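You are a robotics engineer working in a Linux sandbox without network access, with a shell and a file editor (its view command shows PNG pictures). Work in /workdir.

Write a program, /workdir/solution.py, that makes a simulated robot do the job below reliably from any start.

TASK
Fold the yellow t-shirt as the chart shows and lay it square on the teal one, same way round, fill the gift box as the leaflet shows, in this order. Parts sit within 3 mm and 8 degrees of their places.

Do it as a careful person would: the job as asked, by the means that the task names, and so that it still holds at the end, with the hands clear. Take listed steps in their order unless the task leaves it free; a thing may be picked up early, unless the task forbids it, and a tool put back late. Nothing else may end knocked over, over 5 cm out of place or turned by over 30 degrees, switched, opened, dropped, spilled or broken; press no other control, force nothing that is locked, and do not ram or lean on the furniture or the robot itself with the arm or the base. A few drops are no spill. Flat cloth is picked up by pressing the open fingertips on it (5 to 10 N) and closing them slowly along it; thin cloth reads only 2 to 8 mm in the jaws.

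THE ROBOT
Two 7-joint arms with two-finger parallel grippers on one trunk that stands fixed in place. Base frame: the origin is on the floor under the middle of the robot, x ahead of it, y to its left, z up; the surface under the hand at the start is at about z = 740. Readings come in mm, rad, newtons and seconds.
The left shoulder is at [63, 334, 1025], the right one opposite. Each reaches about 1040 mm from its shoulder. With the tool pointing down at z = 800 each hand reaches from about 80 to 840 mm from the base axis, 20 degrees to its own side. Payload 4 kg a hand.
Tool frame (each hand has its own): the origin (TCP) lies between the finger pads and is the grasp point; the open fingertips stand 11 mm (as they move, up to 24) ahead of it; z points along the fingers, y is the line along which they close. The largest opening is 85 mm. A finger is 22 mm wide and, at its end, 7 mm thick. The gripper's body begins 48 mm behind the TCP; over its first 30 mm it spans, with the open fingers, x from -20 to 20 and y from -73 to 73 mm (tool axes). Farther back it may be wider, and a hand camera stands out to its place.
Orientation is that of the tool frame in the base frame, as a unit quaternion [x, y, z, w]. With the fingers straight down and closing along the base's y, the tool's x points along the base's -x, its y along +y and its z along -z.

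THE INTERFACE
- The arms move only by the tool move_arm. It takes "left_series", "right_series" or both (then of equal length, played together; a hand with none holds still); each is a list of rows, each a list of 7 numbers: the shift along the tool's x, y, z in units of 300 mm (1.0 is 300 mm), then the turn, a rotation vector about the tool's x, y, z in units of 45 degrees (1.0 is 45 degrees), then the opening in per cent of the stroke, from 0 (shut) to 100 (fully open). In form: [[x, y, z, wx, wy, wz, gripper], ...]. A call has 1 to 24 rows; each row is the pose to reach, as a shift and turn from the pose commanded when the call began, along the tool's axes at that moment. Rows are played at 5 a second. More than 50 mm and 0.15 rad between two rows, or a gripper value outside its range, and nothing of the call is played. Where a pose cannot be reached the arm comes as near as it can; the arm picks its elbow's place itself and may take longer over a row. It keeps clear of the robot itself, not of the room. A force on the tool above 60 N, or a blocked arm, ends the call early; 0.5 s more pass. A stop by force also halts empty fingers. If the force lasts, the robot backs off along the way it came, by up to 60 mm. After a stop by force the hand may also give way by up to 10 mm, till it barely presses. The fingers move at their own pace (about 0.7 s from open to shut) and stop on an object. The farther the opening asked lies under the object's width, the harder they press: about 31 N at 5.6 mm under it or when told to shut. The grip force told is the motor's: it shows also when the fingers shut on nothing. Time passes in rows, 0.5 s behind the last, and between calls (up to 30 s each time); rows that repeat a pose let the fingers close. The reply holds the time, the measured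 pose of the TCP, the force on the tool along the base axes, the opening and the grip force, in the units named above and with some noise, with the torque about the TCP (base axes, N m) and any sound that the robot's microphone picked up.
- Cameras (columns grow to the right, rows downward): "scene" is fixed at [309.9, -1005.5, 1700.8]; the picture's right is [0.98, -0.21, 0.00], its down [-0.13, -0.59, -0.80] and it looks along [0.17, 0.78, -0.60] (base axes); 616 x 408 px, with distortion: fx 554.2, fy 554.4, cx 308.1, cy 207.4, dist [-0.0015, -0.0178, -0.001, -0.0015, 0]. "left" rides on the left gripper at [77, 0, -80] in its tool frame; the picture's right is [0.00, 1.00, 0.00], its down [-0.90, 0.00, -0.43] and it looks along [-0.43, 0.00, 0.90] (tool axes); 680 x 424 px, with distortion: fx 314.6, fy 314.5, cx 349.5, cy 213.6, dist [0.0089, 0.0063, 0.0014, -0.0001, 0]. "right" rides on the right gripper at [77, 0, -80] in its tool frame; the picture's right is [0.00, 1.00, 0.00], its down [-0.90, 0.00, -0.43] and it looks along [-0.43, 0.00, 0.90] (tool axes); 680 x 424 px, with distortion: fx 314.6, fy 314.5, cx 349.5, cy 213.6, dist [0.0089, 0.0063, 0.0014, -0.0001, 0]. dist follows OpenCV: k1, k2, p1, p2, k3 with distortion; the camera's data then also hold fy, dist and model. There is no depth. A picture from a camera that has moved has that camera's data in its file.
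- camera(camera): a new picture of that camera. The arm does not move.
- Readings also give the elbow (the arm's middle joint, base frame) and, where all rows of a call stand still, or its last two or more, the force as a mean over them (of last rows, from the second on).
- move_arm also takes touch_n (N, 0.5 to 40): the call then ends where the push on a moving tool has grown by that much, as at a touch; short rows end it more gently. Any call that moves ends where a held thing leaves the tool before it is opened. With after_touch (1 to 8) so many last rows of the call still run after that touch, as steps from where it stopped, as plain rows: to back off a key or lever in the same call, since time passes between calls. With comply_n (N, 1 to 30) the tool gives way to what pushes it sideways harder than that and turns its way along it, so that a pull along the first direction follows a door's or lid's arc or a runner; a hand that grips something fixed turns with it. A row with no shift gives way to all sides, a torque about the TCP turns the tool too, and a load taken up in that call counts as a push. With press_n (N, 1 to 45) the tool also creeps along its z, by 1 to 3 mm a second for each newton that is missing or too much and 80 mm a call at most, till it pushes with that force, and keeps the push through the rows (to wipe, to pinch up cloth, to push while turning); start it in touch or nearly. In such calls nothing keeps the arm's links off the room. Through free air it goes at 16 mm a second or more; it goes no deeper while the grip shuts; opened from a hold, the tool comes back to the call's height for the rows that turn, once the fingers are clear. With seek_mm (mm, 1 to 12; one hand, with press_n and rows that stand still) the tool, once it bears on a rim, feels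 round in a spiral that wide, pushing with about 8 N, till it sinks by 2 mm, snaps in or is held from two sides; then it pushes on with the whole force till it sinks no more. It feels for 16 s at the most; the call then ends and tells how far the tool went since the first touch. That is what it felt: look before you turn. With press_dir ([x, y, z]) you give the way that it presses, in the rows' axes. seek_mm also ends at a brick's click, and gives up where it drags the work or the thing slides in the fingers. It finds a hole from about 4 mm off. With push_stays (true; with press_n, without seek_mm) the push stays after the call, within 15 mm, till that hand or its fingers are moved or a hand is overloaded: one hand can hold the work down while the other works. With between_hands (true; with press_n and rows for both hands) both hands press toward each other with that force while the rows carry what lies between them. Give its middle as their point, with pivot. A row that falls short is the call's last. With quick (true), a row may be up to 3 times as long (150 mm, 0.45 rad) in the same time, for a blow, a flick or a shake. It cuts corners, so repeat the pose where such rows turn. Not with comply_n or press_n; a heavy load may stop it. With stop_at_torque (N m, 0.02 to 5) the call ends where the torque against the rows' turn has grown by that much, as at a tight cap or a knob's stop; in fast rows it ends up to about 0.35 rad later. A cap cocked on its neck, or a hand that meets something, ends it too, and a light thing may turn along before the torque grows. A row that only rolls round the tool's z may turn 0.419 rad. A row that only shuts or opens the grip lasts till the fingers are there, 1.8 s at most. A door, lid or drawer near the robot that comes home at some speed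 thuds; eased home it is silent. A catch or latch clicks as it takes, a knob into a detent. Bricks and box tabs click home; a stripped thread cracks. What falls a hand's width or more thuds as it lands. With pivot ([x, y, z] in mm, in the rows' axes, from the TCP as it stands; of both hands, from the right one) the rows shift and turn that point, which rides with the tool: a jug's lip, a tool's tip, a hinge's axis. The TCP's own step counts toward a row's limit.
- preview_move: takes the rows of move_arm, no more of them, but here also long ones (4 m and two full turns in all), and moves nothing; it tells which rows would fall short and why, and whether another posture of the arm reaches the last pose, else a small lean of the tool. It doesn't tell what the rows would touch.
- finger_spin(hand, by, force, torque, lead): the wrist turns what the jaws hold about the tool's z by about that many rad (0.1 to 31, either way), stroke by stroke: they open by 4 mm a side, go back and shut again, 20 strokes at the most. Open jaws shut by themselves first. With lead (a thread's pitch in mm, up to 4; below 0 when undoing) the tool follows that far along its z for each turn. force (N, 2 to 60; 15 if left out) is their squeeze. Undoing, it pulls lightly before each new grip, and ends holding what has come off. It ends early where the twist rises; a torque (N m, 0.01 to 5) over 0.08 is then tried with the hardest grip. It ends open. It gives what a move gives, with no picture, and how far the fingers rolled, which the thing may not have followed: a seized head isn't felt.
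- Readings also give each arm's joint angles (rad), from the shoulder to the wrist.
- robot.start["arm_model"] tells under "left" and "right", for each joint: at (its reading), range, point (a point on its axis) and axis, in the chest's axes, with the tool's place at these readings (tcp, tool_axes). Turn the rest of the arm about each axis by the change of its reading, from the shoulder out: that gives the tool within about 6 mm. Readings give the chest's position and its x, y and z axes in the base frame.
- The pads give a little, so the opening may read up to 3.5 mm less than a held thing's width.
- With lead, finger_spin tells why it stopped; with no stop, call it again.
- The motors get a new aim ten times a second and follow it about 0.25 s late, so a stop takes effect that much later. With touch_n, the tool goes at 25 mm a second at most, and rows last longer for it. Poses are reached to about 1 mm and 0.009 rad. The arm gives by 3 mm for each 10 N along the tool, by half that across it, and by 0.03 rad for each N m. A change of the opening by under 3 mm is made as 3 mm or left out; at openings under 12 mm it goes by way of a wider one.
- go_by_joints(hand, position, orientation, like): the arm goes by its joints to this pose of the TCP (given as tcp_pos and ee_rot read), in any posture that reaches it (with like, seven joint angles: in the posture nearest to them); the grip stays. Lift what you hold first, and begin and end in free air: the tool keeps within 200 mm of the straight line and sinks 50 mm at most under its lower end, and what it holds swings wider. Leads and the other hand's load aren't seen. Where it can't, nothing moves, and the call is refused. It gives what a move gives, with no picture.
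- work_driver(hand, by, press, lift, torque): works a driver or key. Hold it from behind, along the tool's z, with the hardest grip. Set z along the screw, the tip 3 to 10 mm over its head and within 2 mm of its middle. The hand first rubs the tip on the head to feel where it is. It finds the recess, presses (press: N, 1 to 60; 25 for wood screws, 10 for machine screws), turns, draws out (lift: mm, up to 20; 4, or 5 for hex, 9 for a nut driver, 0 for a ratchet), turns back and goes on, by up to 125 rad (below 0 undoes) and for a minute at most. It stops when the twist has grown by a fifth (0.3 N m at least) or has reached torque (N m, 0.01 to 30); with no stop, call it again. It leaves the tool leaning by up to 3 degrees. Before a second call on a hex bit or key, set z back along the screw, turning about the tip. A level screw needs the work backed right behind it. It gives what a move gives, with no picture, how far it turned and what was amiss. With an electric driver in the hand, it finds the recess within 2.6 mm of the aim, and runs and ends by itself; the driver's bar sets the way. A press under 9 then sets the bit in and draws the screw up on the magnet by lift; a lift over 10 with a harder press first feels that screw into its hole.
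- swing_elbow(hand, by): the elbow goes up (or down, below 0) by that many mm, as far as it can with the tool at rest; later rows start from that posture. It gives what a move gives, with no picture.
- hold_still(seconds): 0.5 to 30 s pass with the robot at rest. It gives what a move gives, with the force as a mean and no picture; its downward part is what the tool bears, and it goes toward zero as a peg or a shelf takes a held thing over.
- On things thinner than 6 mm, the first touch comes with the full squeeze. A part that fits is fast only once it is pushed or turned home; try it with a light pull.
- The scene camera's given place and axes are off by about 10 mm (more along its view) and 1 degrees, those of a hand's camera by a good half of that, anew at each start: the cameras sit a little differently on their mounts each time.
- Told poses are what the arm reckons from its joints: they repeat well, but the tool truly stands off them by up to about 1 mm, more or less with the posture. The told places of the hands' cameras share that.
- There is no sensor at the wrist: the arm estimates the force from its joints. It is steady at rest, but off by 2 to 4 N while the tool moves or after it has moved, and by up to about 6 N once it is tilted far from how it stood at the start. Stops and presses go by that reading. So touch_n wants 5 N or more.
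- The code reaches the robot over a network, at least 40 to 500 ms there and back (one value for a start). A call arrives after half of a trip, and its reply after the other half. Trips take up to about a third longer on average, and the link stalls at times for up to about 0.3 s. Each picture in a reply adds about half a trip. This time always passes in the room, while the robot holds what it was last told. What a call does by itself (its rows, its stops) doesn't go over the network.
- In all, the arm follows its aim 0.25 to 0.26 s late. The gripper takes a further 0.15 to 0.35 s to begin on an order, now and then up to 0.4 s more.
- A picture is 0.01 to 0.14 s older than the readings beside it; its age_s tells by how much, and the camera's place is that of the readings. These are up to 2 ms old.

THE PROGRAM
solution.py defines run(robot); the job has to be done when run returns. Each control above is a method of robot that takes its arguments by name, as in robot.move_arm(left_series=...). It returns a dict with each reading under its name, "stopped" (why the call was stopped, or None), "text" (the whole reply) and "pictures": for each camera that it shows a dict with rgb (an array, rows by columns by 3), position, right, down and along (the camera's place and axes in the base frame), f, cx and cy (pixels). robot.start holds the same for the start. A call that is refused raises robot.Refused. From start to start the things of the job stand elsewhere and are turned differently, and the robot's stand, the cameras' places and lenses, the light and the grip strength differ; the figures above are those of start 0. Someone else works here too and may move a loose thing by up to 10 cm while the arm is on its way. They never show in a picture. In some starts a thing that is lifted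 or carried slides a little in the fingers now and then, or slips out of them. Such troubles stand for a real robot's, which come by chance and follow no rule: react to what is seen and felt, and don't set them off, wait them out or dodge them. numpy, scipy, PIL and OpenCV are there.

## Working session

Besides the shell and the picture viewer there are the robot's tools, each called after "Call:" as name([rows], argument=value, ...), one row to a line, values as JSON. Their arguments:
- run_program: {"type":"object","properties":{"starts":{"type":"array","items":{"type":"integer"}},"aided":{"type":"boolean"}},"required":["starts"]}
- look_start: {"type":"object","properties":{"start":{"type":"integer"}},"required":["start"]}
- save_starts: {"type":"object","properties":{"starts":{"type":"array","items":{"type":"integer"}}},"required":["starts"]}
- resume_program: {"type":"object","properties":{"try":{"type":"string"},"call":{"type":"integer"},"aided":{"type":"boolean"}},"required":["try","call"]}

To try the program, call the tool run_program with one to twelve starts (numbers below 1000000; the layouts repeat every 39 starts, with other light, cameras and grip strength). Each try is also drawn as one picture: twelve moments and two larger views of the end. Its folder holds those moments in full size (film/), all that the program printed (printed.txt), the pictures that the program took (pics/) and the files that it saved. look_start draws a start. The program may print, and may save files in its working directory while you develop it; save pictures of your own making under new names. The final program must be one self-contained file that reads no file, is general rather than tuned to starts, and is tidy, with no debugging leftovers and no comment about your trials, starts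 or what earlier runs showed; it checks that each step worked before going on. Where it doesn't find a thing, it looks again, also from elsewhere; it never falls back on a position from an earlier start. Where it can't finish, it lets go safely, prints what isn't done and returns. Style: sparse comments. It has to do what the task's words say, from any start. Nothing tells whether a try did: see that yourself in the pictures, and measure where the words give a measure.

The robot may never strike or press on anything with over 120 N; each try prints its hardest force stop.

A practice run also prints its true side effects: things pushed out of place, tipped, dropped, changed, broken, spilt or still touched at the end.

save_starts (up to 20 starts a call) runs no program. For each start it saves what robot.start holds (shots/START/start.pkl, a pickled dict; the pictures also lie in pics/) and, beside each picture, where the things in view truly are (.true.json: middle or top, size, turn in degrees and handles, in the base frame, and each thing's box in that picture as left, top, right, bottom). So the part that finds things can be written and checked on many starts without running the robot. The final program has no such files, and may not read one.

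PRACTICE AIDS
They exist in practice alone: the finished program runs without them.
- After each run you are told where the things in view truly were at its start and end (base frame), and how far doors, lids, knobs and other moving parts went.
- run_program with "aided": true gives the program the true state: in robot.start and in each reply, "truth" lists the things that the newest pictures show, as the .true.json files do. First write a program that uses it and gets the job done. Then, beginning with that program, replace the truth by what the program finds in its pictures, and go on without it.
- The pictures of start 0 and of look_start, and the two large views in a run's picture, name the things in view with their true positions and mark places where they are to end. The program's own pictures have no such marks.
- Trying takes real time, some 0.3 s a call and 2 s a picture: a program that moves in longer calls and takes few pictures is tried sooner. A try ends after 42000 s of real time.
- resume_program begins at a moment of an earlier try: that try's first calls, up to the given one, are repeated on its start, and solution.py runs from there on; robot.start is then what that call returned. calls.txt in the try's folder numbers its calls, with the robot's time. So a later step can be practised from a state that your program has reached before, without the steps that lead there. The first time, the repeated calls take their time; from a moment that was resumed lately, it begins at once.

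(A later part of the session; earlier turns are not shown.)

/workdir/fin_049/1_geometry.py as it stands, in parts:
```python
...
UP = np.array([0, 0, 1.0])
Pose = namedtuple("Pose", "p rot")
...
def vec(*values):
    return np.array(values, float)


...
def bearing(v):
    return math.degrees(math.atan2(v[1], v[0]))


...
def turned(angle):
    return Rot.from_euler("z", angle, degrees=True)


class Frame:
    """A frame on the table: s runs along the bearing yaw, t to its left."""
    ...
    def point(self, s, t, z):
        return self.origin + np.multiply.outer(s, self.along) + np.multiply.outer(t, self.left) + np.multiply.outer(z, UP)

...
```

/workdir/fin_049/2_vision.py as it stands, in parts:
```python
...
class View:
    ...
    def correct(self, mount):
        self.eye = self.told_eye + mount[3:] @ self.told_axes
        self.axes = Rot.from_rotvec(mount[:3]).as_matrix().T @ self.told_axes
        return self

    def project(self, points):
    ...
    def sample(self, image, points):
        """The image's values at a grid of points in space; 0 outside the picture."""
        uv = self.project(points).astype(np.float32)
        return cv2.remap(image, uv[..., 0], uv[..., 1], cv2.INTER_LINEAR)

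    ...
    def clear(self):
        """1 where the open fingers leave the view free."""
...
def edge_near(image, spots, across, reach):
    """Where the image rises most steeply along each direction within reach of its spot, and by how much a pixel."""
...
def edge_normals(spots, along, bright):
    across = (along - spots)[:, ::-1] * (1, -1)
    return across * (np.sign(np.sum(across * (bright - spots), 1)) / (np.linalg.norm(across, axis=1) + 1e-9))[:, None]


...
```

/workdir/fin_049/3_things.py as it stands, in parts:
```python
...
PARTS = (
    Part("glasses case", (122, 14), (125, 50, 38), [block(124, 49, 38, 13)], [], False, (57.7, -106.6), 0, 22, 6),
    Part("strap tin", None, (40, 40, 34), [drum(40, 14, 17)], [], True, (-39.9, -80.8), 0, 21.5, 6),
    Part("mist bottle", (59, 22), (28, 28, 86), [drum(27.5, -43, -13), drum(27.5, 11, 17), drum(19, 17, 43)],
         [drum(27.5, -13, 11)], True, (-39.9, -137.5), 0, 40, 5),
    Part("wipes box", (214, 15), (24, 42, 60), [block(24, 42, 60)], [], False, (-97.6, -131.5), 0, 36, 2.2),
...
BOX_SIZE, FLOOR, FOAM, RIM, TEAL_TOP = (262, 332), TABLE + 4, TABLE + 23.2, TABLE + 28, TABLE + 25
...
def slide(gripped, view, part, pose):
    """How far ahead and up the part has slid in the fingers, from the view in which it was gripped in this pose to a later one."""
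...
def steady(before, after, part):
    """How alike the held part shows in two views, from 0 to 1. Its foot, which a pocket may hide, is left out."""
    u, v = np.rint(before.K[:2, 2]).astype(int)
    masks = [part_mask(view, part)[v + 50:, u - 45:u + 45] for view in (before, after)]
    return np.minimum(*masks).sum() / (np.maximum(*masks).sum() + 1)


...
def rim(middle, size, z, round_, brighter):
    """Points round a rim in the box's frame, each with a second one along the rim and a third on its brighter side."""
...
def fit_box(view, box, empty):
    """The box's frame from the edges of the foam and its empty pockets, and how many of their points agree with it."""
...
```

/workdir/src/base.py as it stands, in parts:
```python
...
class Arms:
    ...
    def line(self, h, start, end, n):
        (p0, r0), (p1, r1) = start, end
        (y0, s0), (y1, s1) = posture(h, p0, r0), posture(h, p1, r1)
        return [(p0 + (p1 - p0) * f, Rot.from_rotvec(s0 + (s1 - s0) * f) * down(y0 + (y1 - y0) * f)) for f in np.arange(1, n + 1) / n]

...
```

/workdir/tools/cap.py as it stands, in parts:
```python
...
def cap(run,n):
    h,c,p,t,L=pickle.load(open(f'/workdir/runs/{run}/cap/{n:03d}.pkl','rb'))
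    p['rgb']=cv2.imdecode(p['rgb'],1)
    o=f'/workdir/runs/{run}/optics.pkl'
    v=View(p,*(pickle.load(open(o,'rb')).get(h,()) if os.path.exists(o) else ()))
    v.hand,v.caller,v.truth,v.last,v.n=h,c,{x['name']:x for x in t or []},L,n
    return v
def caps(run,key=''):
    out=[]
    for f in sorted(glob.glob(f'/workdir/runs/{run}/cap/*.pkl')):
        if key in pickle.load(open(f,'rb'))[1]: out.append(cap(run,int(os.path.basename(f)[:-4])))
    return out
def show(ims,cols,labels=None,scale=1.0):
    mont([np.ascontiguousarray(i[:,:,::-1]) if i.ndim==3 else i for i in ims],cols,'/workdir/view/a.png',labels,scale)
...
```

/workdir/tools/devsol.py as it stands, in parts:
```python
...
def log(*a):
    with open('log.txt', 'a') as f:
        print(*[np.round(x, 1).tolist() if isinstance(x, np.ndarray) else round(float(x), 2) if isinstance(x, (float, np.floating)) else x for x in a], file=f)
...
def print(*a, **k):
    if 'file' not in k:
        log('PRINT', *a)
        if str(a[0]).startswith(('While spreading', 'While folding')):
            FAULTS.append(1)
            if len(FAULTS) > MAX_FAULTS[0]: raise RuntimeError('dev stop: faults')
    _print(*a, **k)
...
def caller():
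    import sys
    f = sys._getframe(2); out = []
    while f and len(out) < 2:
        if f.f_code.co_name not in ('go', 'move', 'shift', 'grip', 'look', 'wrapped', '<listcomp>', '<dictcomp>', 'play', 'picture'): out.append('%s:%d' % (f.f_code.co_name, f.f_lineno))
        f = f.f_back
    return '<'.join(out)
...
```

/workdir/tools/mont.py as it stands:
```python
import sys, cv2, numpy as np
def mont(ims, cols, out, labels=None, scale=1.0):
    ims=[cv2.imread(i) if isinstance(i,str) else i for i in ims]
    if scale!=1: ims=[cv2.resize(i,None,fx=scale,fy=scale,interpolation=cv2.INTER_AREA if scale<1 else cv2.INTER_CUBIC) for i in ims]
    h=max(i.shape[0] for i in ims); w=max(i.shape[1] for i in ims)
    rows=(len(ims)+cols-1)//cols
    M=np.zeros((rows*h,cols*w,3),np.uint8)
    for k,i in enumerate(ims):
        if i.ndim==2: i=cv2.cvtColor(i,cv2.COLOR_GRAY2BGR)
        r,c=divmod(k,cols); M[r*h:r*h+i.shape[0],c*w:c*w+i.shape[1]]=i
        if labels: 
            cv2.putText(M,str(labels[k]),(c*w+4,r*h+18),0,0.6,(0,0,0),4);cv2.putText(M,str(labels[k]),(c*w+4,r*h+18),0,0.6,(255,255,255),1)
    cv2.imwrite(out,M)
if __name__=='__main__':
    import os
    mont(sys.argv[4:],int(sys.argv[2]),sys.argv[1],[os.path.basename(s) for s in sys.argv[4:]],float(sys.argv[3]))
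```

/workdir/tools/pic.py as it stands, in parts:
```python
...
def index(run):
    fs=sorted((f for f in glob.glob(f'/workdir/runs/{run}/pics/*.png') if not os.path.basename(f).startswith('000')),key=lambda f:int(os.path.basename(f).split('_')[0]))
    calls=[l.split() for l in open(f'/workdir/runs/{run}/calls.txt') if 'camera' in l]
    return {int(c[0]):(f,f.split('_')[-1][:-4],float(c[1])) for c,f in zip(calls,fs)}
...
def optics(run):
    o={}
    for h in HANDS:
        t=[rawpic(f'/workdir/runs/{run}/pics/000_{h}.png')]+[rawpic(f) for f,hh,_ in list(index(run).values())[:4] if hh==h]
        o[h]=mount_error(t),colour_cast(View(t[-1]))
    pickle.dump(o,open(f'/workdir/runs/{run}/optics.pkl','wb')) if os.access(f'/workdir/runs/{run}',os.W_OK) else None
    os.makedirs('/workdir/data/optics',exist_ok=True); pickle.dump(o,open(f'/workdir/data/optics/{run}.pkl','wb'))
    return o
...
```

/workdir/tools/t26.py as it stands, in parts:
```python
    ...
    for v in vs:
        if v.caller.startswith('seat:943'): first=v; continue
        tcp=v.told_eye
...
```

View /workdir/view/a.png

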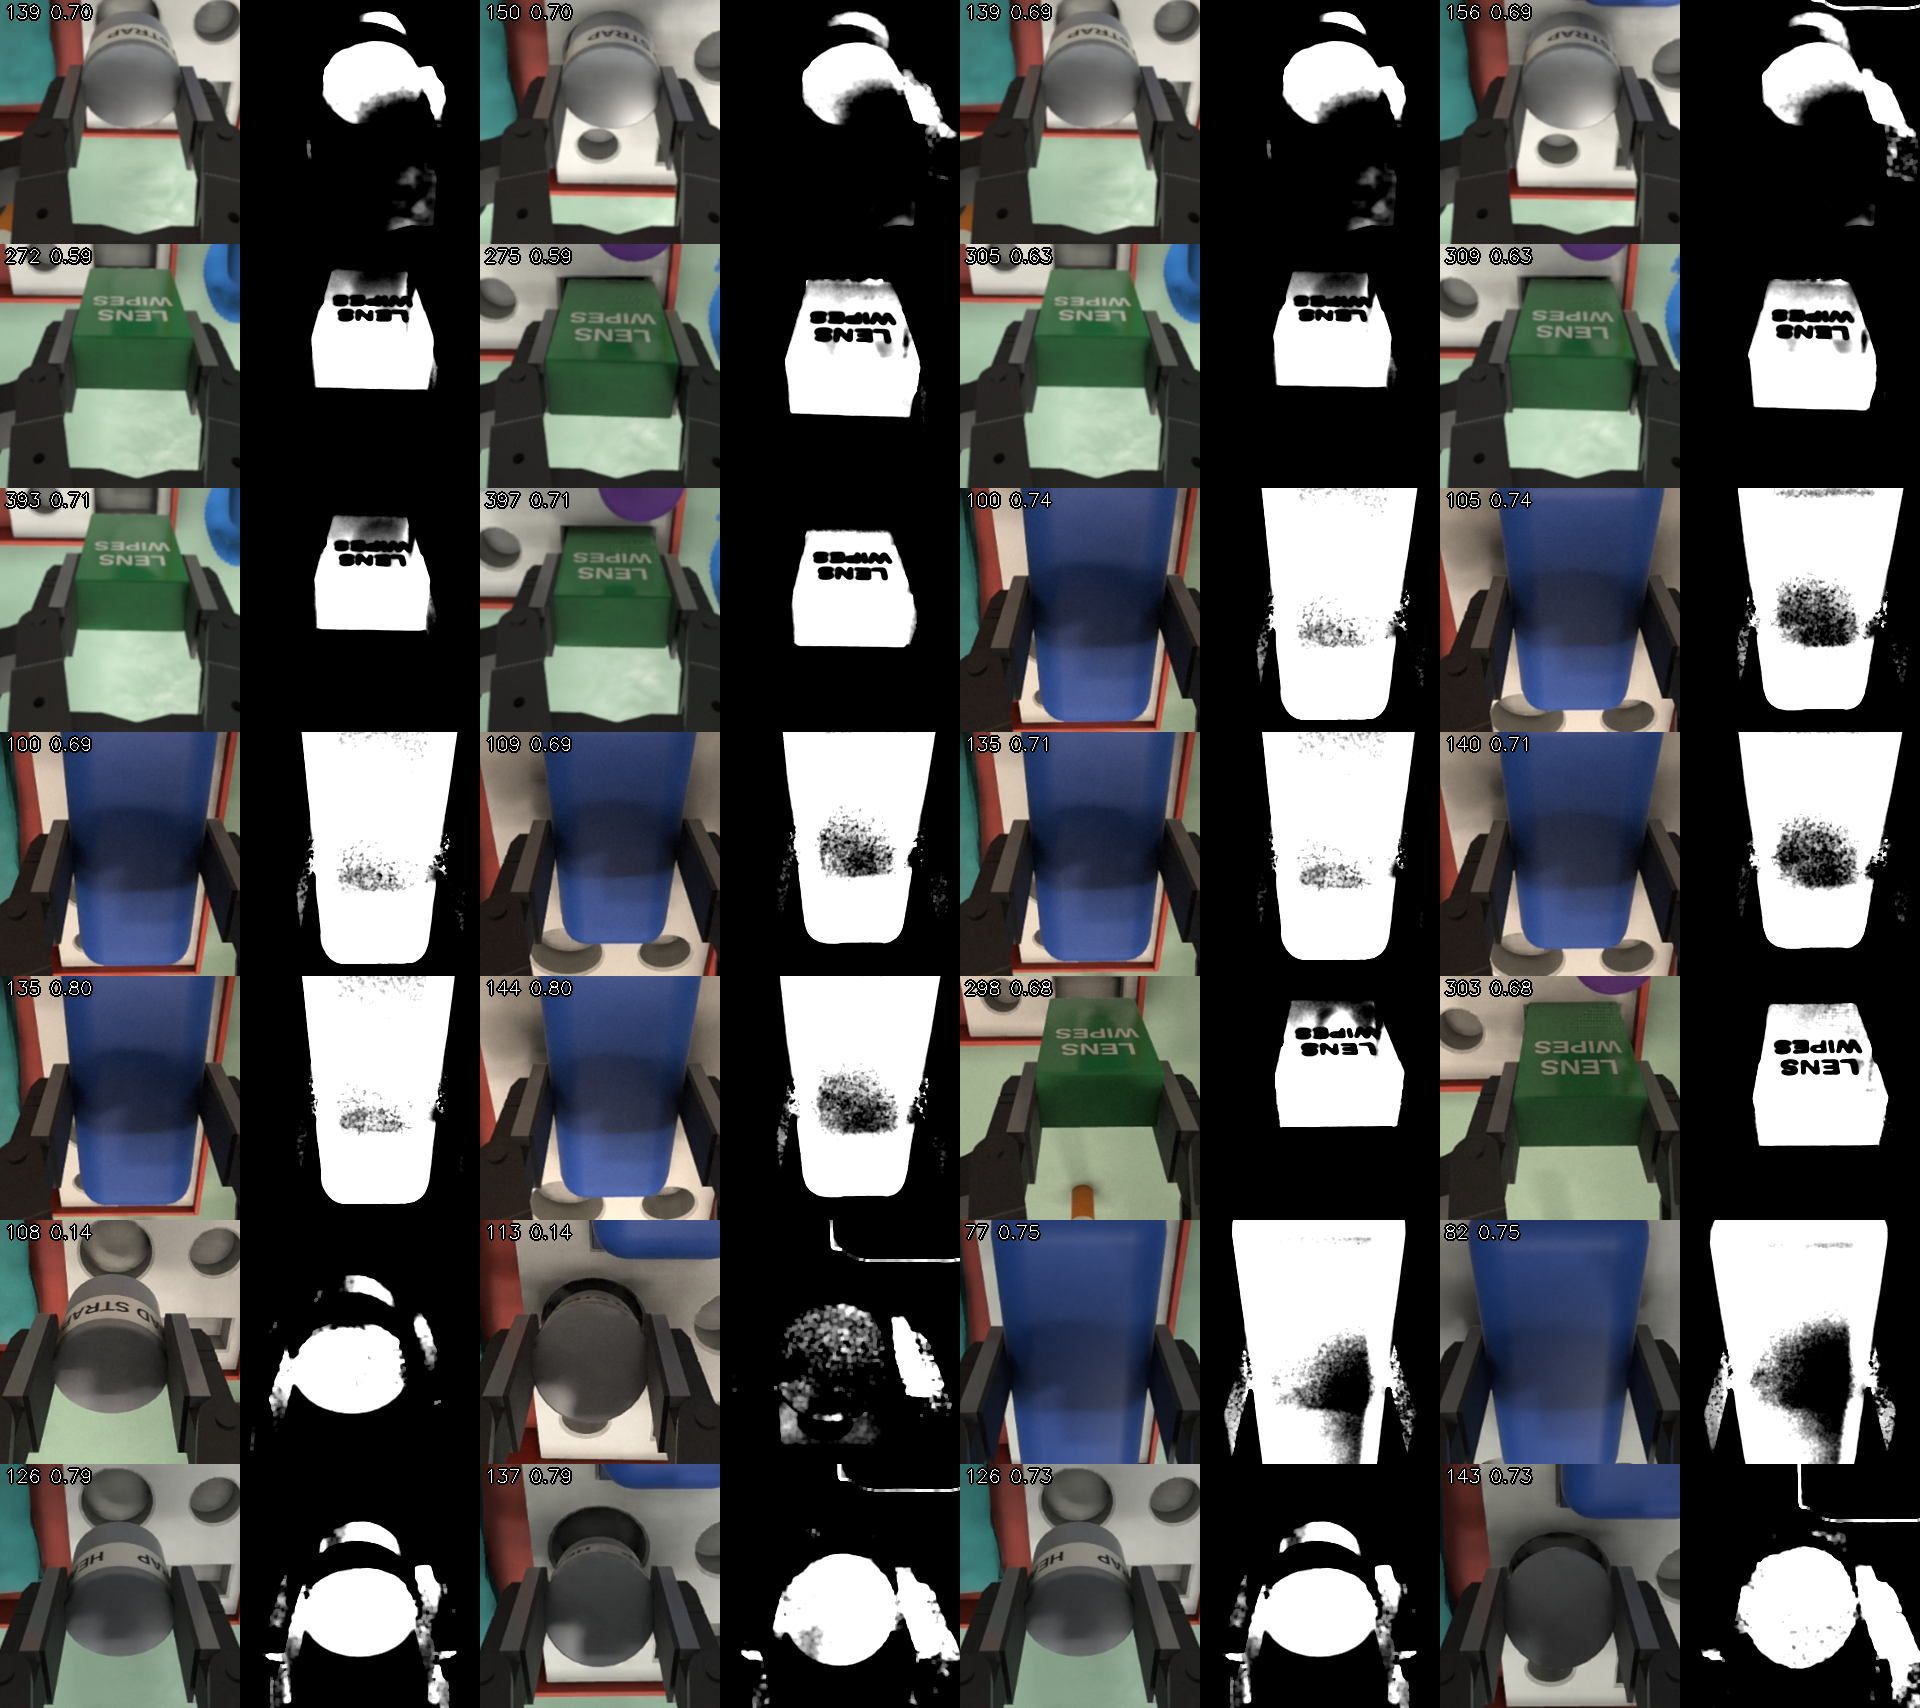

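```bash
cd /workdir && cat > tools/t27.py <<'E'
from cap import *
rows=[]
for run in sys.argv[1:]:
    vs=caps(run)
    g=None
    for i,v in enumerate(vs):
        if v.caller.startswith('grasp:'): g=v
        if v.caller.startswith('seat:943') and g is not None:
            def near(w,part): return [t for n,t in w.truth.items() if part.name in n]
            part=min(PARTS,key=lambda part: min([np.linalg.norm(np.array(t['centre'])-v.told_eye) for t in near(v,part)]+[1e9]))
            def rel(w):
                c=np.array(near(w,part)[0]['centre'])-w.told_eye
                return np.array([np.cross(UP,w.told_axes[0])@c,c[2]])
            true=rel(v)-rel(g)
            pose=Pose(np.array(near(g,part)[0]['centre']),turned(bearing(np.cross(UP,g.told_axes[0]))))
            rows.append((run,g,vs[i-2],v,part,pose,true))
            e=slide(g,v,part,pose); e2=slide(g,vs[i-2],part,pose)
            print(run[4:],v.n,part.name[:6],'true',true,'est',e,e2,'perp %.1f'%(e@(0.8,-0.6)),'iou %.2f'%steady(g,v,part))
import pickle
pickle.dump([(r,g.n,a.n,v.n,PARTS.index(p),pose.p,pose.rot.as_quat(),t) for r,g,a,v,p,pose,t in rows],open('/workdir/data/slides.pkl','wb'))
E
cd tools; python3 t27.py $(cd ../runs; ls -d 049_*) | sort -k3,3 -s
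```

```text
start1020 105 glasse true [-0.2  0.1] est [-0.7  0.1] [-0.4  0.5] perp -0.6 iou 0.79
start1022 105 glasse true [ 5.9 -5.3] est [ 5.2 -5. ] [ 5.4 -4.1] perp 7.2 iou 0.87
start1031 100 glasse true [-1.5 -2.8] est [-2.4 -5.5] [-1.9 -4.3] perp 1.4 iou 0.71
start1031 135 glasse true [-0.4  0.8] est [-0. -0.] [0.2 1. ] perp -0.0 iou 0.84
start1035 76 glasse true [3.6 1. ] est [2.8 0.7] [2.9 0.9] perp 1.8 iou 0.48
start29 87 glasse true [0.3 0.3] est [-0.5 -0.3] [-0.1 -0.6] perp -0.2 iou 0.82
start46 77 glasse true [-2.   3.2] est [-3.   2.8] [-2.2  3.3] perp -4.1 iou 0.70
start62 75 glasse true [-3.8 -1.4] est [-4.9 -2. ] [-5.  -0.9] perp -2.8 iou 0.96
start88 77 glasse true [-5.1 -4.6] est [-5.8 -5.3] [-5.6 -4.2] perp -1.4 iou 0.67
start1020 216 mist b true [-5.  0.] est [-6.6 -3.8] [-7.  -4.4] perp -3.1 iou 0.79
start1022 301 mist b true [-0.2 -0.6] est [ 0.4 -0.1] [ 0.  -0.6] perp 0.4 iou 0.92
start1031 261 mist b true [0.1 0. ] est [0.2 0.1] [ 0.1 -0.4] perp 0.1 iou 0.81
start1035 171 mist b true [-3.5 -0.3] est [-2.3  2.8] [-2.1  3.1] perp -3.5 iou 0.83
start29 228 mist b true [-3.5 -0.8] est [-3.5 -0.7] [-3.4 -0. ] perp -2.4 iou 0.77
start46 292 mist b true [ 0.3 -0.2] est [0.9 0.7] [0.8 0.8] perp 0.3 iou 0.88
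start62 182 mist b true [ 2.8 -0.1] est [ 3.4 -0.5] [ 3.4 -0.6] perp 3.0 iou 0.82
start88 248 mist b true [-0.6  0.4] est [0.7 0.3] [ 0.2 -0.8] perp 0.4 iou 0.96
start1020 139 strap  true [6.2 2.4] est [5.2 1.6] [8.9 7.6] perp 3.2 iou 0.68
start1020 184 strap  true [-0.1  0.6] est [-2.6 -4.3] [0.2 0.2] perp 0.5 iou 0.64
start1022 137 strap  true [-1.8  2.4] est [-3.2  1.2] [-0.4  3.5] perp -3.2 iou 0.65
start1031 173 strap  true [6.4 0. ] est [ 3.3 -2.9] [4.8 1.4] perp 4.3 iou 0.74
start1031 219 strap  true [0.1 0.5] est [-0.2 -0.7] [1.  0.2] perp 0.2 iou 0.92
start1035 108 strap  true [-6.7  1.4] est [-7.6  1. ] [-5.8  2.2] perp -6.7 iou 0.59
start1035 139 strap  true [ 0.4 -0.4] est [0.3 0. ] [1.1 0.6] perp 0.2 iou 0.93
start29 151 strap  true [7.  0.8] est [ 4.7 -0.5] [6.3 1. ] perp 4.0 iou 0.77
start29 196 strap  true [ 0.5 -0.3] est [-1.  -1.5] [ 0.  -0.7] perp 0.1 iou 0.79
start46 126 strap  true [-5.8  1. ] est [-5.4  1.1] [-3.8  2.5] perp -4.9 iou 0.71
start46 181 strap  true [ 0.1 -0.1] est [-0.8 -1.5] [ 0.  -0.7] perp 0.3 iou 0.98
start62 149 strap  true [-0.2  0.1] est [0.5 0.1] [2.4 2.2] perp 0.3 iou 0.87
start88 111 strap  true [-3.1  1.7] est [-3.4  2.3] [-2.3  2.9] perp -4.1 iou 0.50
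start1020 426 sun st true [ 2.1 -0.6] est [ 2.2 -2. ] [ 1.6 -2.9] perp 3.0 iou 0.67
start1022 436 sun st true [ 0.9 -0.2] est [-0.6 -0.6] [-0.7 -0.8] perp -0.1 iou 0.89
start1031 364 sun st true [ 4.3 -2.5] est [ 4.1 -3.3] [ 3.7 -3.6] perp 5.2 iou 0.53
start1035 322 sun st true [-0.3 -5.3] est [ 0.  -5.7] [-0.4 -5.8] perp 3.4 iou 0.61
start29 297 sun st true [ 2.4 -5. ] est [ 2.2 -5.5] [ 1.9 -5.7] perp 5.0 iou 0.55
start46 360 sun st true [ 5.1 -0.3] est [ 3.7 -1.2] [ 3.1 -1.6] perp 3.7 iou 0.65
start62 294 sun st true [-4.7  1.6] est [-5.6  1.6] [-5.8  1.5] perp -5.4 iou 0.36
start88 410 sun st true [-2.7 -3.4] est [-4.7 -3.8] [-4.6 -3.8] perp -1.4 iou 0.86
start1020 272 wipes  true [3.  4.7] est [2.2 3.1] [2.6 3.3] perp -0.0 iou 0.98
start1020 305 wipes  true [0.5 0.4] est [-1.2 -1.3] [-0.7 -0.6] perp -0.2 iou 0.99
start1020 393 wipes  true [-0.5 -0.5] est [-1.2 -1.3] [-0.8 -0.9] perp -0.1 iou 0.99
start1022 337 wipes  true [ 2.7 -2.7] est [ 1.2 -3.9] [ 2.3 -3. ] perp 3.3 iou 0.79
start1031 298 wipes  true [ 7.2 -3.4] est [ 4.7 -5.4] [ 5.1 -5. ] perp 7.0 iou 0.69
start1031 331 wipes  true [-0.3  0.3] est [-1.8 -1.4] [-1.5 -1.3] perp -0.6 iou 0.97
start1035 250 wipes  true [ 5.7 -5.2] est [ 3.1 -6.3] [ 3.7 -5.8] perp 6.3 iou 0.78
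start29 264 wipes  true [6.8 4.3] est [3.9 2.7] [4.  2.8] perp 1.5 iou 0.95
start46 326 wipes  true [6.  2.4] est [4.  1.1] [4.7 1.6] perp 2.5 iou 0.76
start62 214 wipes  true [-3.7 -0.4] est [-5.6 -1.7] [-5.3 -1.4] perp -3.5 iou 0.79
start88 350 wipes  true [-0.6 -0.3] est [-3.1 -2.8] [-1.9 -1.7] perp -0.8 iou 0.96
```

```bash
cd /workdir && cat > tools/t28.py <<'E'
from cap import *
for run in sys.argv[1:]:
    last=None
    for v in caps(run):
        t=v.truth.get('gift box')
        if t and (t['centre'],t['yaw'])!=last:
            last=(t['centre'],t['yaw']); print(run,v.n,v.caller[:30],last)
E
cd tools; python3 t28.py $(cd ../runs; ls -d 049_*); grep -n "fit_box\|SEAT\|SLIDE" ../runs/049_start1020/log.txt | cut -c1-200
```

```text
049_start1020 2 __init__:662<run:1739 ([720.0, -230.0, 754.0], -90.0)
049_start1020 108 seat:955<seating:1770 ([719.0, -231.0, 754.0], -90.0)
049_start1020 187 seat:955<seating:1770 ([718.0, -232.0, 754.0], -90.0)
049_start1020 226 seat:955<seating:1770 ([719.0, -233.0, 754.0], -90.0)
049_start1020 397 seat:955<seating:1770 ([719.0, -234.0, 754.0], -90.0)
049_start1020 401 insert:977<fill_box:986 ([718.0, -235.0, 754.0], -90.0)
049_start1022 2 __init__:662<run:1739 ([720.0, -130.0, 754.0], -90.0)
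049_start1022 108 seat:955<seating:1770 ([721.0, -130.0, 754.0], -90.0)
049_start1031 2 __init__:662<run:1739 ([670.0, -80.0, 754.0], -90.0)
049_start1031 105 seat:955<seating:1770 ([673.0, -80.0, 754.0], -90.0)
049_start1031 109 seat:955<seating:1770 ([672.0, -80.0, 754.0], -90.0)
049_start1031 140 seat:955<seating:1770 ([674.0, -80.0, 754.0], -90.0)
049_start1031 148 insert:977<fill_box:986 ([673.0, -80.0, 754.0], -90.0)
049_start1031 335 seat:955<seating:1770 ([674.0, -80.0, 754.0], -90.0)
049_start1035 2 __init__:662<run:1739 ([670.0, -130.0, 754.0], -90.0)
049_start29 2 __init__:662<run:1739 ([720.0, -30.0, 754.0], -90.0)
049_start29 268 seat:955<seating:1770 ([721.0, -30.0, 754.0], -90.0)
049_start46 2 __init__:662<run:1739 ([670.0, -180.0, 754.0], -90.0)
049_start46 82 seat:955<seating:1770 ([672.0, -180.0, 754.0], -90.0)
049_start46 143 seat:955<seating:1770 ([671.0, -181.0, 754.0], -90.0)
049_start46 186 seat:955<seating:1770 ([674.0, -180.0, 754.0], -90.0)
049_start62 2 __init__:662<run:1739 ([770.0, -80.0, 754.0], -90.0)
049_start62 79 seat:955<seating:1770 ([771.0, -80.0, 754.0], -90.0)
049_start62 297 seat:955<seating:1770 ([771.0, -81.0, 754.0], -90.0)
049_start88 2 __init__:662<run:1739 ([720.0, -80.0, 754.0], -90.0)
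049_start88 81 seat:955<seating:1770 ([721.0, -80.0, 754.0], -90.0)
049_start88 114 seat:955<seating:1770 ([720.0, -80.0, 754.0], -90.0)
049_start88 413 seat:955<seating:1770 ([719.0, -79.0, 754.0], -90.0)
178:    fit_box [717.5, -232.4, 0.0] -0.28 104
182:    fit_box [722.6, -229.5, 0.0] 0.04 72
184:SEAT glasses case 788.43
191:SEATED True
221:SLIDE strap tin 5.58 2.97
231:    fit_box [718.0, -232.5, 0.0] -0.34 115
235:    fit_box [717.2, -229.3, 0.0] 0.57 46
237:SEAT strap tin 788.3
260:SEATED False
296:    fit_box [717.9, -232.6, 0.0] -0.33 126
300:    fit_box [716.9, -229.6, 0.0] 0.69 51
302:SEAT strap tin 788.3
309:SEATED True
335:SLIDE mist bottle -5.69 -0.48
345:    fit_box [717.0, -235.4, 0.0] -0.54 105
349:    fit_box [717.0, -232.0, 0.0] 0.35 54
351:SEAT mist bottle 807.85
366:SEATED True
414:SLIDE wipes box 3.67 3.82
424:    fit_box [717.1, -236.8, 0.0] 0.04 74
428:    fit_box [717.1, -233.0, 0.0] 1.2 44
430:SEAT wipes box 802.56
437:SEATED False
471:    fit_box [717.0, -237.0, 0.0] -0.02 76
475:    fit_box [717.0, -232.9, 0.0] 1.15 46
477:SEAT wipes box 802.56
485:SEATED False
584:    fit_box [717.1, -237.0, 0.0] -0.02 78
588:    fit_box [716.7, -232.9, 0.0] 1.16 46
590:SEAT wipes box 802.56
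598:SEATED True
620:SLIDE sun stick 3.12 -1.0
630:    fit_box [716.8, -237.7, 0.0] 0.78 66
634:    fit_box [718.2, -236.2, 0.0] 0.36 72
636:SEAT sun stick 806.16
643:SEATED True
```

```bash
cd /workdir && cat > tools/t29.py <<'E'
from cap import *
out=[]
for run in sys.argv[1:]:
    vs=caps(run,'sight_box'); done=set(); line=[]
    for a,b in zip(vs[::2],vs[1::2]):
        t=b.truth.get('gift box')
        if not t: continue
        box=Frame(t['centre'],t['yaw']+90)
        def near(w,part): return [t for n,t in w.truth.items() if part.name in n]
        k=int(np.argmax([max([t['centre'][2]-part.size[2]/2 for t in near(b,part)]+[0]) for part in PARTS]))
        if k in done: continue
        done.add(k); part=PARTS[k]; s=''
        for v in (a,b):
            f,n=fit_box(v,box,PARTS[k:])
            e=f.point(*part.pocket,0)-box.point(*part.pocket,0)
            s+='%4.1f %4.1f (%3d) '%(e[0],e[1],n)
        line.append(s); out.append((run,k,a.n,b.n))
    print(run.ljust(14),'|'.join(line))
pickle.dump(out,open('/workdir/data/sights.pkl','wb'))
E
cd tools; ls -d ../runs/*/cap | sed 's/.*runs.//;s/.cap//' | tr '\n' ' '; echo; python3 t29.py $(cd ../runs; ls -d 03[5-9]_*/cap 04[0-59]_*/cap | sed 's/.cap//')
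```

```text
020_start1 021_start12 021_start15 021_start2 021_start23 021_start3 021_start4 021_start5 021_start6 022_start15 022_start7 022_start8 022_start9 023_start15 023_start16 023_start3 023_start5 024_start12 024_start15 024_start3 024_start5 025_start12 025_start15 026_start12 026_start15 026_start3 026_start5 027_start12 027_start15 027_start3 027_start5 028_start3 029_start0 029_start12 029_start23 029_start29 030_start0 030_start12 030_start23 030_start29 033_start29 033_start41 033_start46 033_start48 033_start62 033_start74 034_start44 034_start54 034_start61 034_start63 034_start67 034_start68 035_start68 036_start68 037_start68 038_start44 038_start54 039_start54 040_start54 041_start54 042_start112 042_start79 042_start81 042_start88 042_start91 042_start94 043_start91 044_start91 045_start91 047_start1031 048_start1020 048_start1022 048_start1031 048_start1035 048_start29 048_start62 049_start1020 049_start1022 049_start1031 049_start1035 049_start29 049_start46 049_start62 049_start88 
035_start68    
036_start68    
037_start68     0.9 -3.1 ( 81)  1.8  2.9 ( 62) | 3.6 -2.1 (102)  3.7 -0.1 ( 52) | 3.7 -3.7 ( 91)  7.5  1.9 ( 48) | 1.7 -3.7 ( 72)  3.3 -1.9 ( 51) |-3.1  2.1 ( 44) -0.6  2.5 ( 73) 
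038_start44    
038_start54    
039_start54    
040_start54    
041_start54    
042_start112   -0.5 -1.1 (116)  4.0 -0.4 ( 68) |-0.7 -0.8 (185)  0.1 -0.1 ( 92) |-0.7 -1.0 (119) -0.2 -0.7 (119) |-1.0 -1.1 ( 86) -0.5 -0.7 ( 98) |-1.4 -0.7 (113) -1.3 -0.2 ( 96) 
042_start79    -0.4 -1.1 (110) -0.3 -0.6 (134) |-1.2 -0.8 (181) -0.4 -0.1 (124) |-1.1 -1.1 (129) -0.4 -0.8 ( 75) |-1.5 -0.8 ( 88) -0.9 -0.6 ( 93) |-1.5 -1.0 (120) -1.5 -0.1 (106) 
042_start81    -0.3 -1.4 (107)  0.0 -0.7 ( 74) |-0.2 -1.2 (177)  0.2 -0.2 ( 88) |-0.6 -1.1 (124)  0.3 -0.9 ( 78) |-0.7 -1.3 ( 89)  0.1 -0.6 ( 85) |-0.8 -1.0 (109) -0.3 -0.1 ( 88) 
042_start88    -0.3 -0.4 (139) -0.2 -0.3 (106) |-0.5  0.2 (185)  0.2  0.5 (107) |-0.5  0.2 (132)  0.1  0.1 (118) |-1.0 -0.1 ( 87) -0.3 -0.1 (107) |-0.8 -0.2 (111) -0.8  0.3 (100) 
042_start91    -0.6 -1.8 (103)  4.5 -1.4 ( 72) |-0.6 -1.3 (185) -0.1 -0.8 (107) |-0.9 -1.5 (126)  0.0 -1.3 ( 98) |-1.3 -2.2 ( 80) -0.7 -1.4 ( 97) |-1.0 -1.9 (117) -1.1 -0.8 ( 85) 
042_start94    -0.2  0.0 (105)  0.0 -0.3 (105) |-0.5  0.1 (176) -0.6  0.2 (101) | 0.0  0.3 (148) -0.1  0.3 (109) |-0.4  0.2 (103) -0.4  0.1 (104) |-0.4 -0.2 (102) -0.4  0.2 ( 88) 
043_start91    
044_start91    
045_start91    
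049_start1020  -3.0 -2.7 (105)  2.7  0.5 ( 72) |-1.5 -1.3 (113) -0.9  1.3 ( 47) |-2.3 -3.0 (104) -0.2 -0.3 ( 54) |-1.9 -3.9 ( 75)  0.9 -2.0 ( 44) |-0.2 -4.0 ( 65)  0.7 -1.8 ( 73) 
049_start1022   1.3  0.2 (135)  1.2  0.6 ( 98) | 0.8 -0.3 (179)  0.6  0.0 (110) | 0.7 -1.0 (124)  0.5 -0.1 (107) | 0.4 -1.2 ( 85)  0.5 -0.5 (102) |-0.2 -1.1 (111) -0.2 -0.1 (101) 
049_start1031  -0.0 -0.8 (131) -0.2 -0.4 (141) |-0.2 -1.0 (179)  0.3 -0.5 (108) | 0.5 -1.1 (131)  0.8 -1.0 (124) | 0.4 -1.5 ( 89)  0.4 -1.3 ( 98) |-0.6 -1.9 (108) -0.6 -1.1 (101) 
049_start1035   0.9  0.6 (101)  0.7  0.6 (109) | 0.7  0.5 (192)  0.9  0.8 (110) | 0.4  0.1 (126)  0.6  0.5 (118) | 0.1  0.3 ( 87)  0.1  0.3 (102) | 0.1  0.3 (117)  0.1  0.8 (103) 
049_start29     0.3 -0.6 (114)  4.7 -0.2 ( 83) |-0.1 -0.3 (177)  0.2  0.3 (104) | 0.1 -0.7 (128)  0.7 -0.1 ( 96) |-0.3 -0.7 ( 91)  0.1 -0.3 ( 99) |-0.5 -0.7 (110) -0.4  0.2 ( 85) 
049_start46     0.1 -0.6 (115)  0.1 -0.3 (100) | 0.4 -1.0 (191)  0.6 -0.5 (118) | 0.2 -1.0 (126)  0.5 -0.7 (119) |-0.3 -1.3 ( 85)  0.0 -1.2 (100) |-0.5 -1.6 (117) -0.5 -0.7 ( 97) 
049_start62    -0.3 -1.3 (101)  0.1 -0.5 ( 74) |-0.3 -0.9 (173)  0.5 -0.3 (114) |-0.1 -1.2 (124)  0.9 -0.9 ( 77) |-0.3 -1.3 ( 91)  0.2 -0.7 (109) |-0.4 -1.4 (112) -0.2 -0.5 (103) 
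049_start88    -0.4 -0.2 (139) -0.1 -0.1 (120) |-0.2 -0.2 (188)  0.2  0.5 (107) |-1.0 -0.2 (121) -0.4 -0.3 (120) |-1.4 -0.1 ( 91) -0.9  0.0 (104) |-1.4 -0.4 (107) -1.2  0.4 (101) 
```

```bash
cd /workdir && cat > tools/t30.py <<'E'
from cap import *
np.set_printoptions(precision=2)
for run in sys.argv[1:]:
    o=pickle.load(open(f'/workdir/runs/{run}/optics.pkl','rb'))
    v=caps(run,'sight_box')[0]
    m=o['right'][0]; l=o['left'][0]
    print(run.ljust(14),np.degrees(m[:3]),m[3:],'  L',np.degrees(l[:3]),l[3:],v.K[0,0],v.K[:2,2],v.dist, v.rgb.shape)
E
cd tools; python3 t30.py 037_start68 $(cd ../runs; ls -d 042_* 049_*); rm -f ../view/a.png; python3 - <<'E'
import sys; sys.argv=['x']
from cap import *
ims=[]
for run in ('049_start1020','037_start68','049_start1035'):
    vs=caps(run,'sight_box')
    for v in vs[2:4]:
        t=v.truth['gift box']; box=Frame(t['centre'],t['yaw']+90)
        rims=np.concatenate([rim(part.pocket, part.size, FOAM - 2, part.round, 1) for part in PARTS] + [rim((0, -106.6), (251.5, 108.4), FOAM, False, -1)])
        im=cv2.resize(v.rgb,None,fx=1.4,fy=1.4,interpolation=cv2.INTER_CUBIC)
        for u in v.project(box.point(*rims[:,0].T)): cv2.circle(im,tuple(np.rint(((u+.5)*1.4-.5)).astype(int).tolist()),1,(255,255,0),-1)
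        ims.append(im)
show(ims,2)
E
```

```text
Traceback (most recent call last):
  File "/workdir/tools/t30.py", line 4, in <module>
    o=pickle.load(open(f'/workdir/runs/{run}/optics.pkl','rb'))
                  ~~~~^^^^^^^^^^^^^^^^^^^^^^^^^^^^^^^^^^^^^^^^
FileNotFoundError: [Errno 2] No such file or directory: '/workdir/runs/037_start68/optics.pkl'
```

View /workdir/view/a.png

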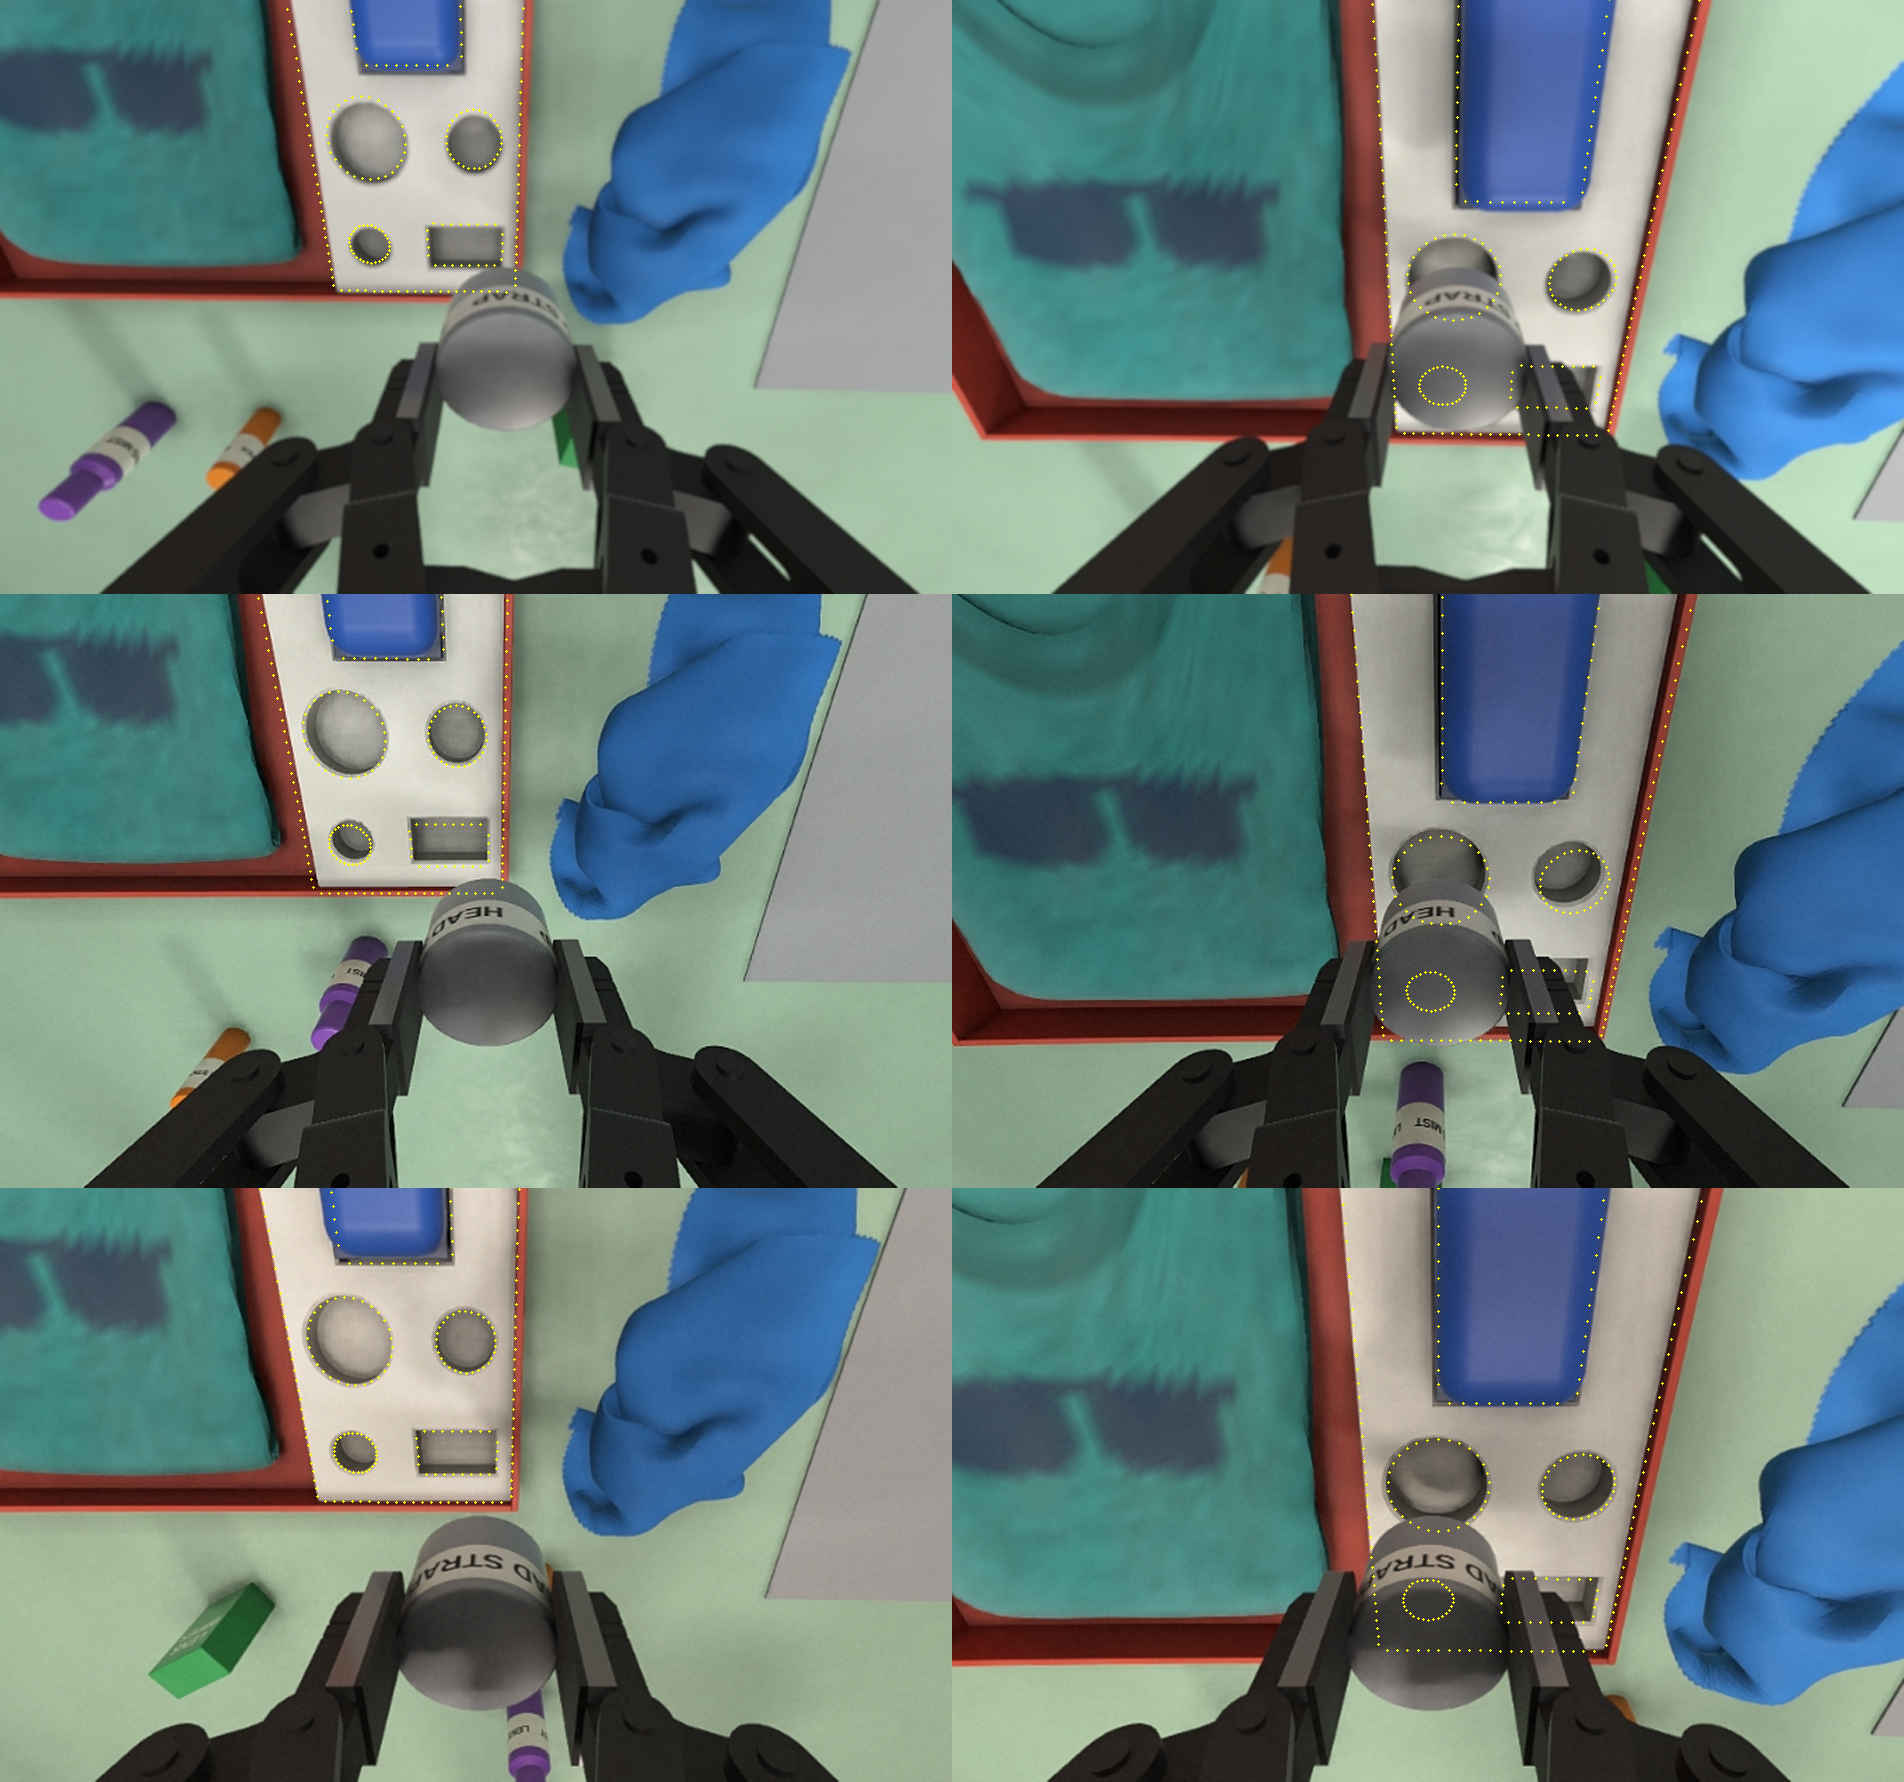

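```bash
cd /workdir && cat > tools/t30.py <<'E'
import sys; runs=sys.argv[1:]; sys.argv=['x']
from cap import *
np.set_printoptions(precision=2)
S=pickle.load(open('/workdir/data/sights.pkl','rb'))
res={}
for run in runs:
    m=pickle.load(open(f'/workdir/runs/{run}/optics.pkl','rb'))['right'][0]
    items=[]
    for r,k,a,b in S:
        if r!=run: continue
        for n in (a,b):
            v=cap(run,n); t=v.truth['gift box']; box=Frame(t['centre'],t['yaw']+90)
            rims=np.concatenate([rim(part.pocket, part.size, FOAM - 2, part.round, 1) for part in PARTS[k:]] + [rim((0, -106.6), (251.5, 108.4), FOAM, False, -1)])
            rims=rims[v.sample(v.clear(), box.point(*rims[:, 0].T)[None])[0] > 0.9].transpose(1, 0, 2)
            items.append((v,[box.point(*r.T) for r in rims],cv2.GaussianBlur(np.log(v.grey + 10), (0, 0), 0.7)))
    x=m.copy()
    for reach in (6,5,4,3,2.5,2):
        H=[]
        for v,P,im in items:
            v.correct(x); ac=edge_normals(*[v.project(p) for p in P]); h,rise=edge_near(im,v.project(P[0]),ac,reach); H.append((h,ac,rise))
        f=lambda x: np.concatenate([np.sum((v.correct(x).project(P[0])-h)*ac,1)*(rise>0.025) for (v,P,im),(h,ac,rise) in zip(items,H)])
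        x=least_squares(f,x,loss='cauchy',f_scale=reach/3,x_scale=vec(.007,.007,.007,4,4,8)).x
    res[run]=x
    print(run.ljust(14),np.degrees(m[:3]),m[3:],' true',np.degrees(x[:3]),x[3:],'agree %.2f'%np.mean(np.abs(f(x))<0.8))
pickle.dump(res,open('/workdir/data/mounts.pkl','wb'))
E
cd tools; python3 t30.py $(cd ../runs; ls -d 042_* 049_*)
```

```text
042_start112   [-0.24 -0.1  -0.56] [-0.01 -4.02  3.54]  true [-0.04 -0.18 -0.53] [-0.2  -3.53  2.39] agree 0.86
042_start79    [-0.05  0.93 -0.21] [ 4.01 -0.1  -3.08]  true [ 0.3   0.8  -0.08] [ 3.96  0.82 -4.28] agree 0.85
042_start81    [ 0.49  0.5  -0.36] [-2.35 -2.58 14.09]  true [ 0.85  0.46 -0.37] [-2.75 -1.23 12.85] agree 0.81
042_start88    [-0.09  0.1  -0.41] [-3.6  -0.95  1.17]  true [ 0.14  0.04 -0.24] [-3.29 -0.14  0.64] agree 0.84
042_start91    [-0.17 -0.06 -0.57] [ 2.61 -4.45 -0.75]  true [ 0.02 -0.03 -0.55] [ 1.42 -4.17 -2.29] agree 0.78
042_start94    [-0.34  0.02  0.15] [ 0.19 -2.54 11.32]  true [-0.18 -0.1   0.2 ] [ 0.69 -2.21 11.77] agree 0.85
049_start1020  [ 0.13 -0.69 -0.7 ] [ -3.23   3.89 -12.54]  true [ 0.56 -0.66 -0.73] [ -3.55   5.08 -17.71] agree 0.72
049_start1022  [-0.05 -0.25 -0.17] [-2.42 -0.28 10.18]  true [ 0.12 -0.17 -0.46] [-2.62  0.7  10.02] agree 0.73
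049_start1031  [-0.2   0.08  0.5 ] [-6.22 -3.18 -0.49]  true [-0.01  0.01  0.42] [-6.54 -2.41 -1.19] agree 0.77
049_start1035  [ 0.13 -0.4   0.14] [ 3.93 -3.95  9.75]  true [ 0.28 -0.45  0.21] [ 4.68 -2.81  9.46] agree 0.84
049_start29    [ 0.36  0.83 -0.3 ] [3.1  2.67 5.29]  true [ 0.55  0.58 -0.27] [3.99 3.59 4.92] agree 0.85
049_start46    [0.09 0.33 0.42] [-0.22 -7.74  7.  ]  true [0.2  0.22 0.38] [-0.31 -7.22  6.36] agree 0.75
049_start62    [-0.3   0.45 -0.21] [ 5.77 -1.72  2.07]  true [-0.11  0.28 -0.19] [ 5.91 -0.95  1.07] agree 0.83
049_start88    [-0.09  0.09 -0.4 ] [-3.56 -0.95  1.18]  true [ 0.19  0.02 -0.27] [-3.29  0.04  0.5 ] agree 0.78
```

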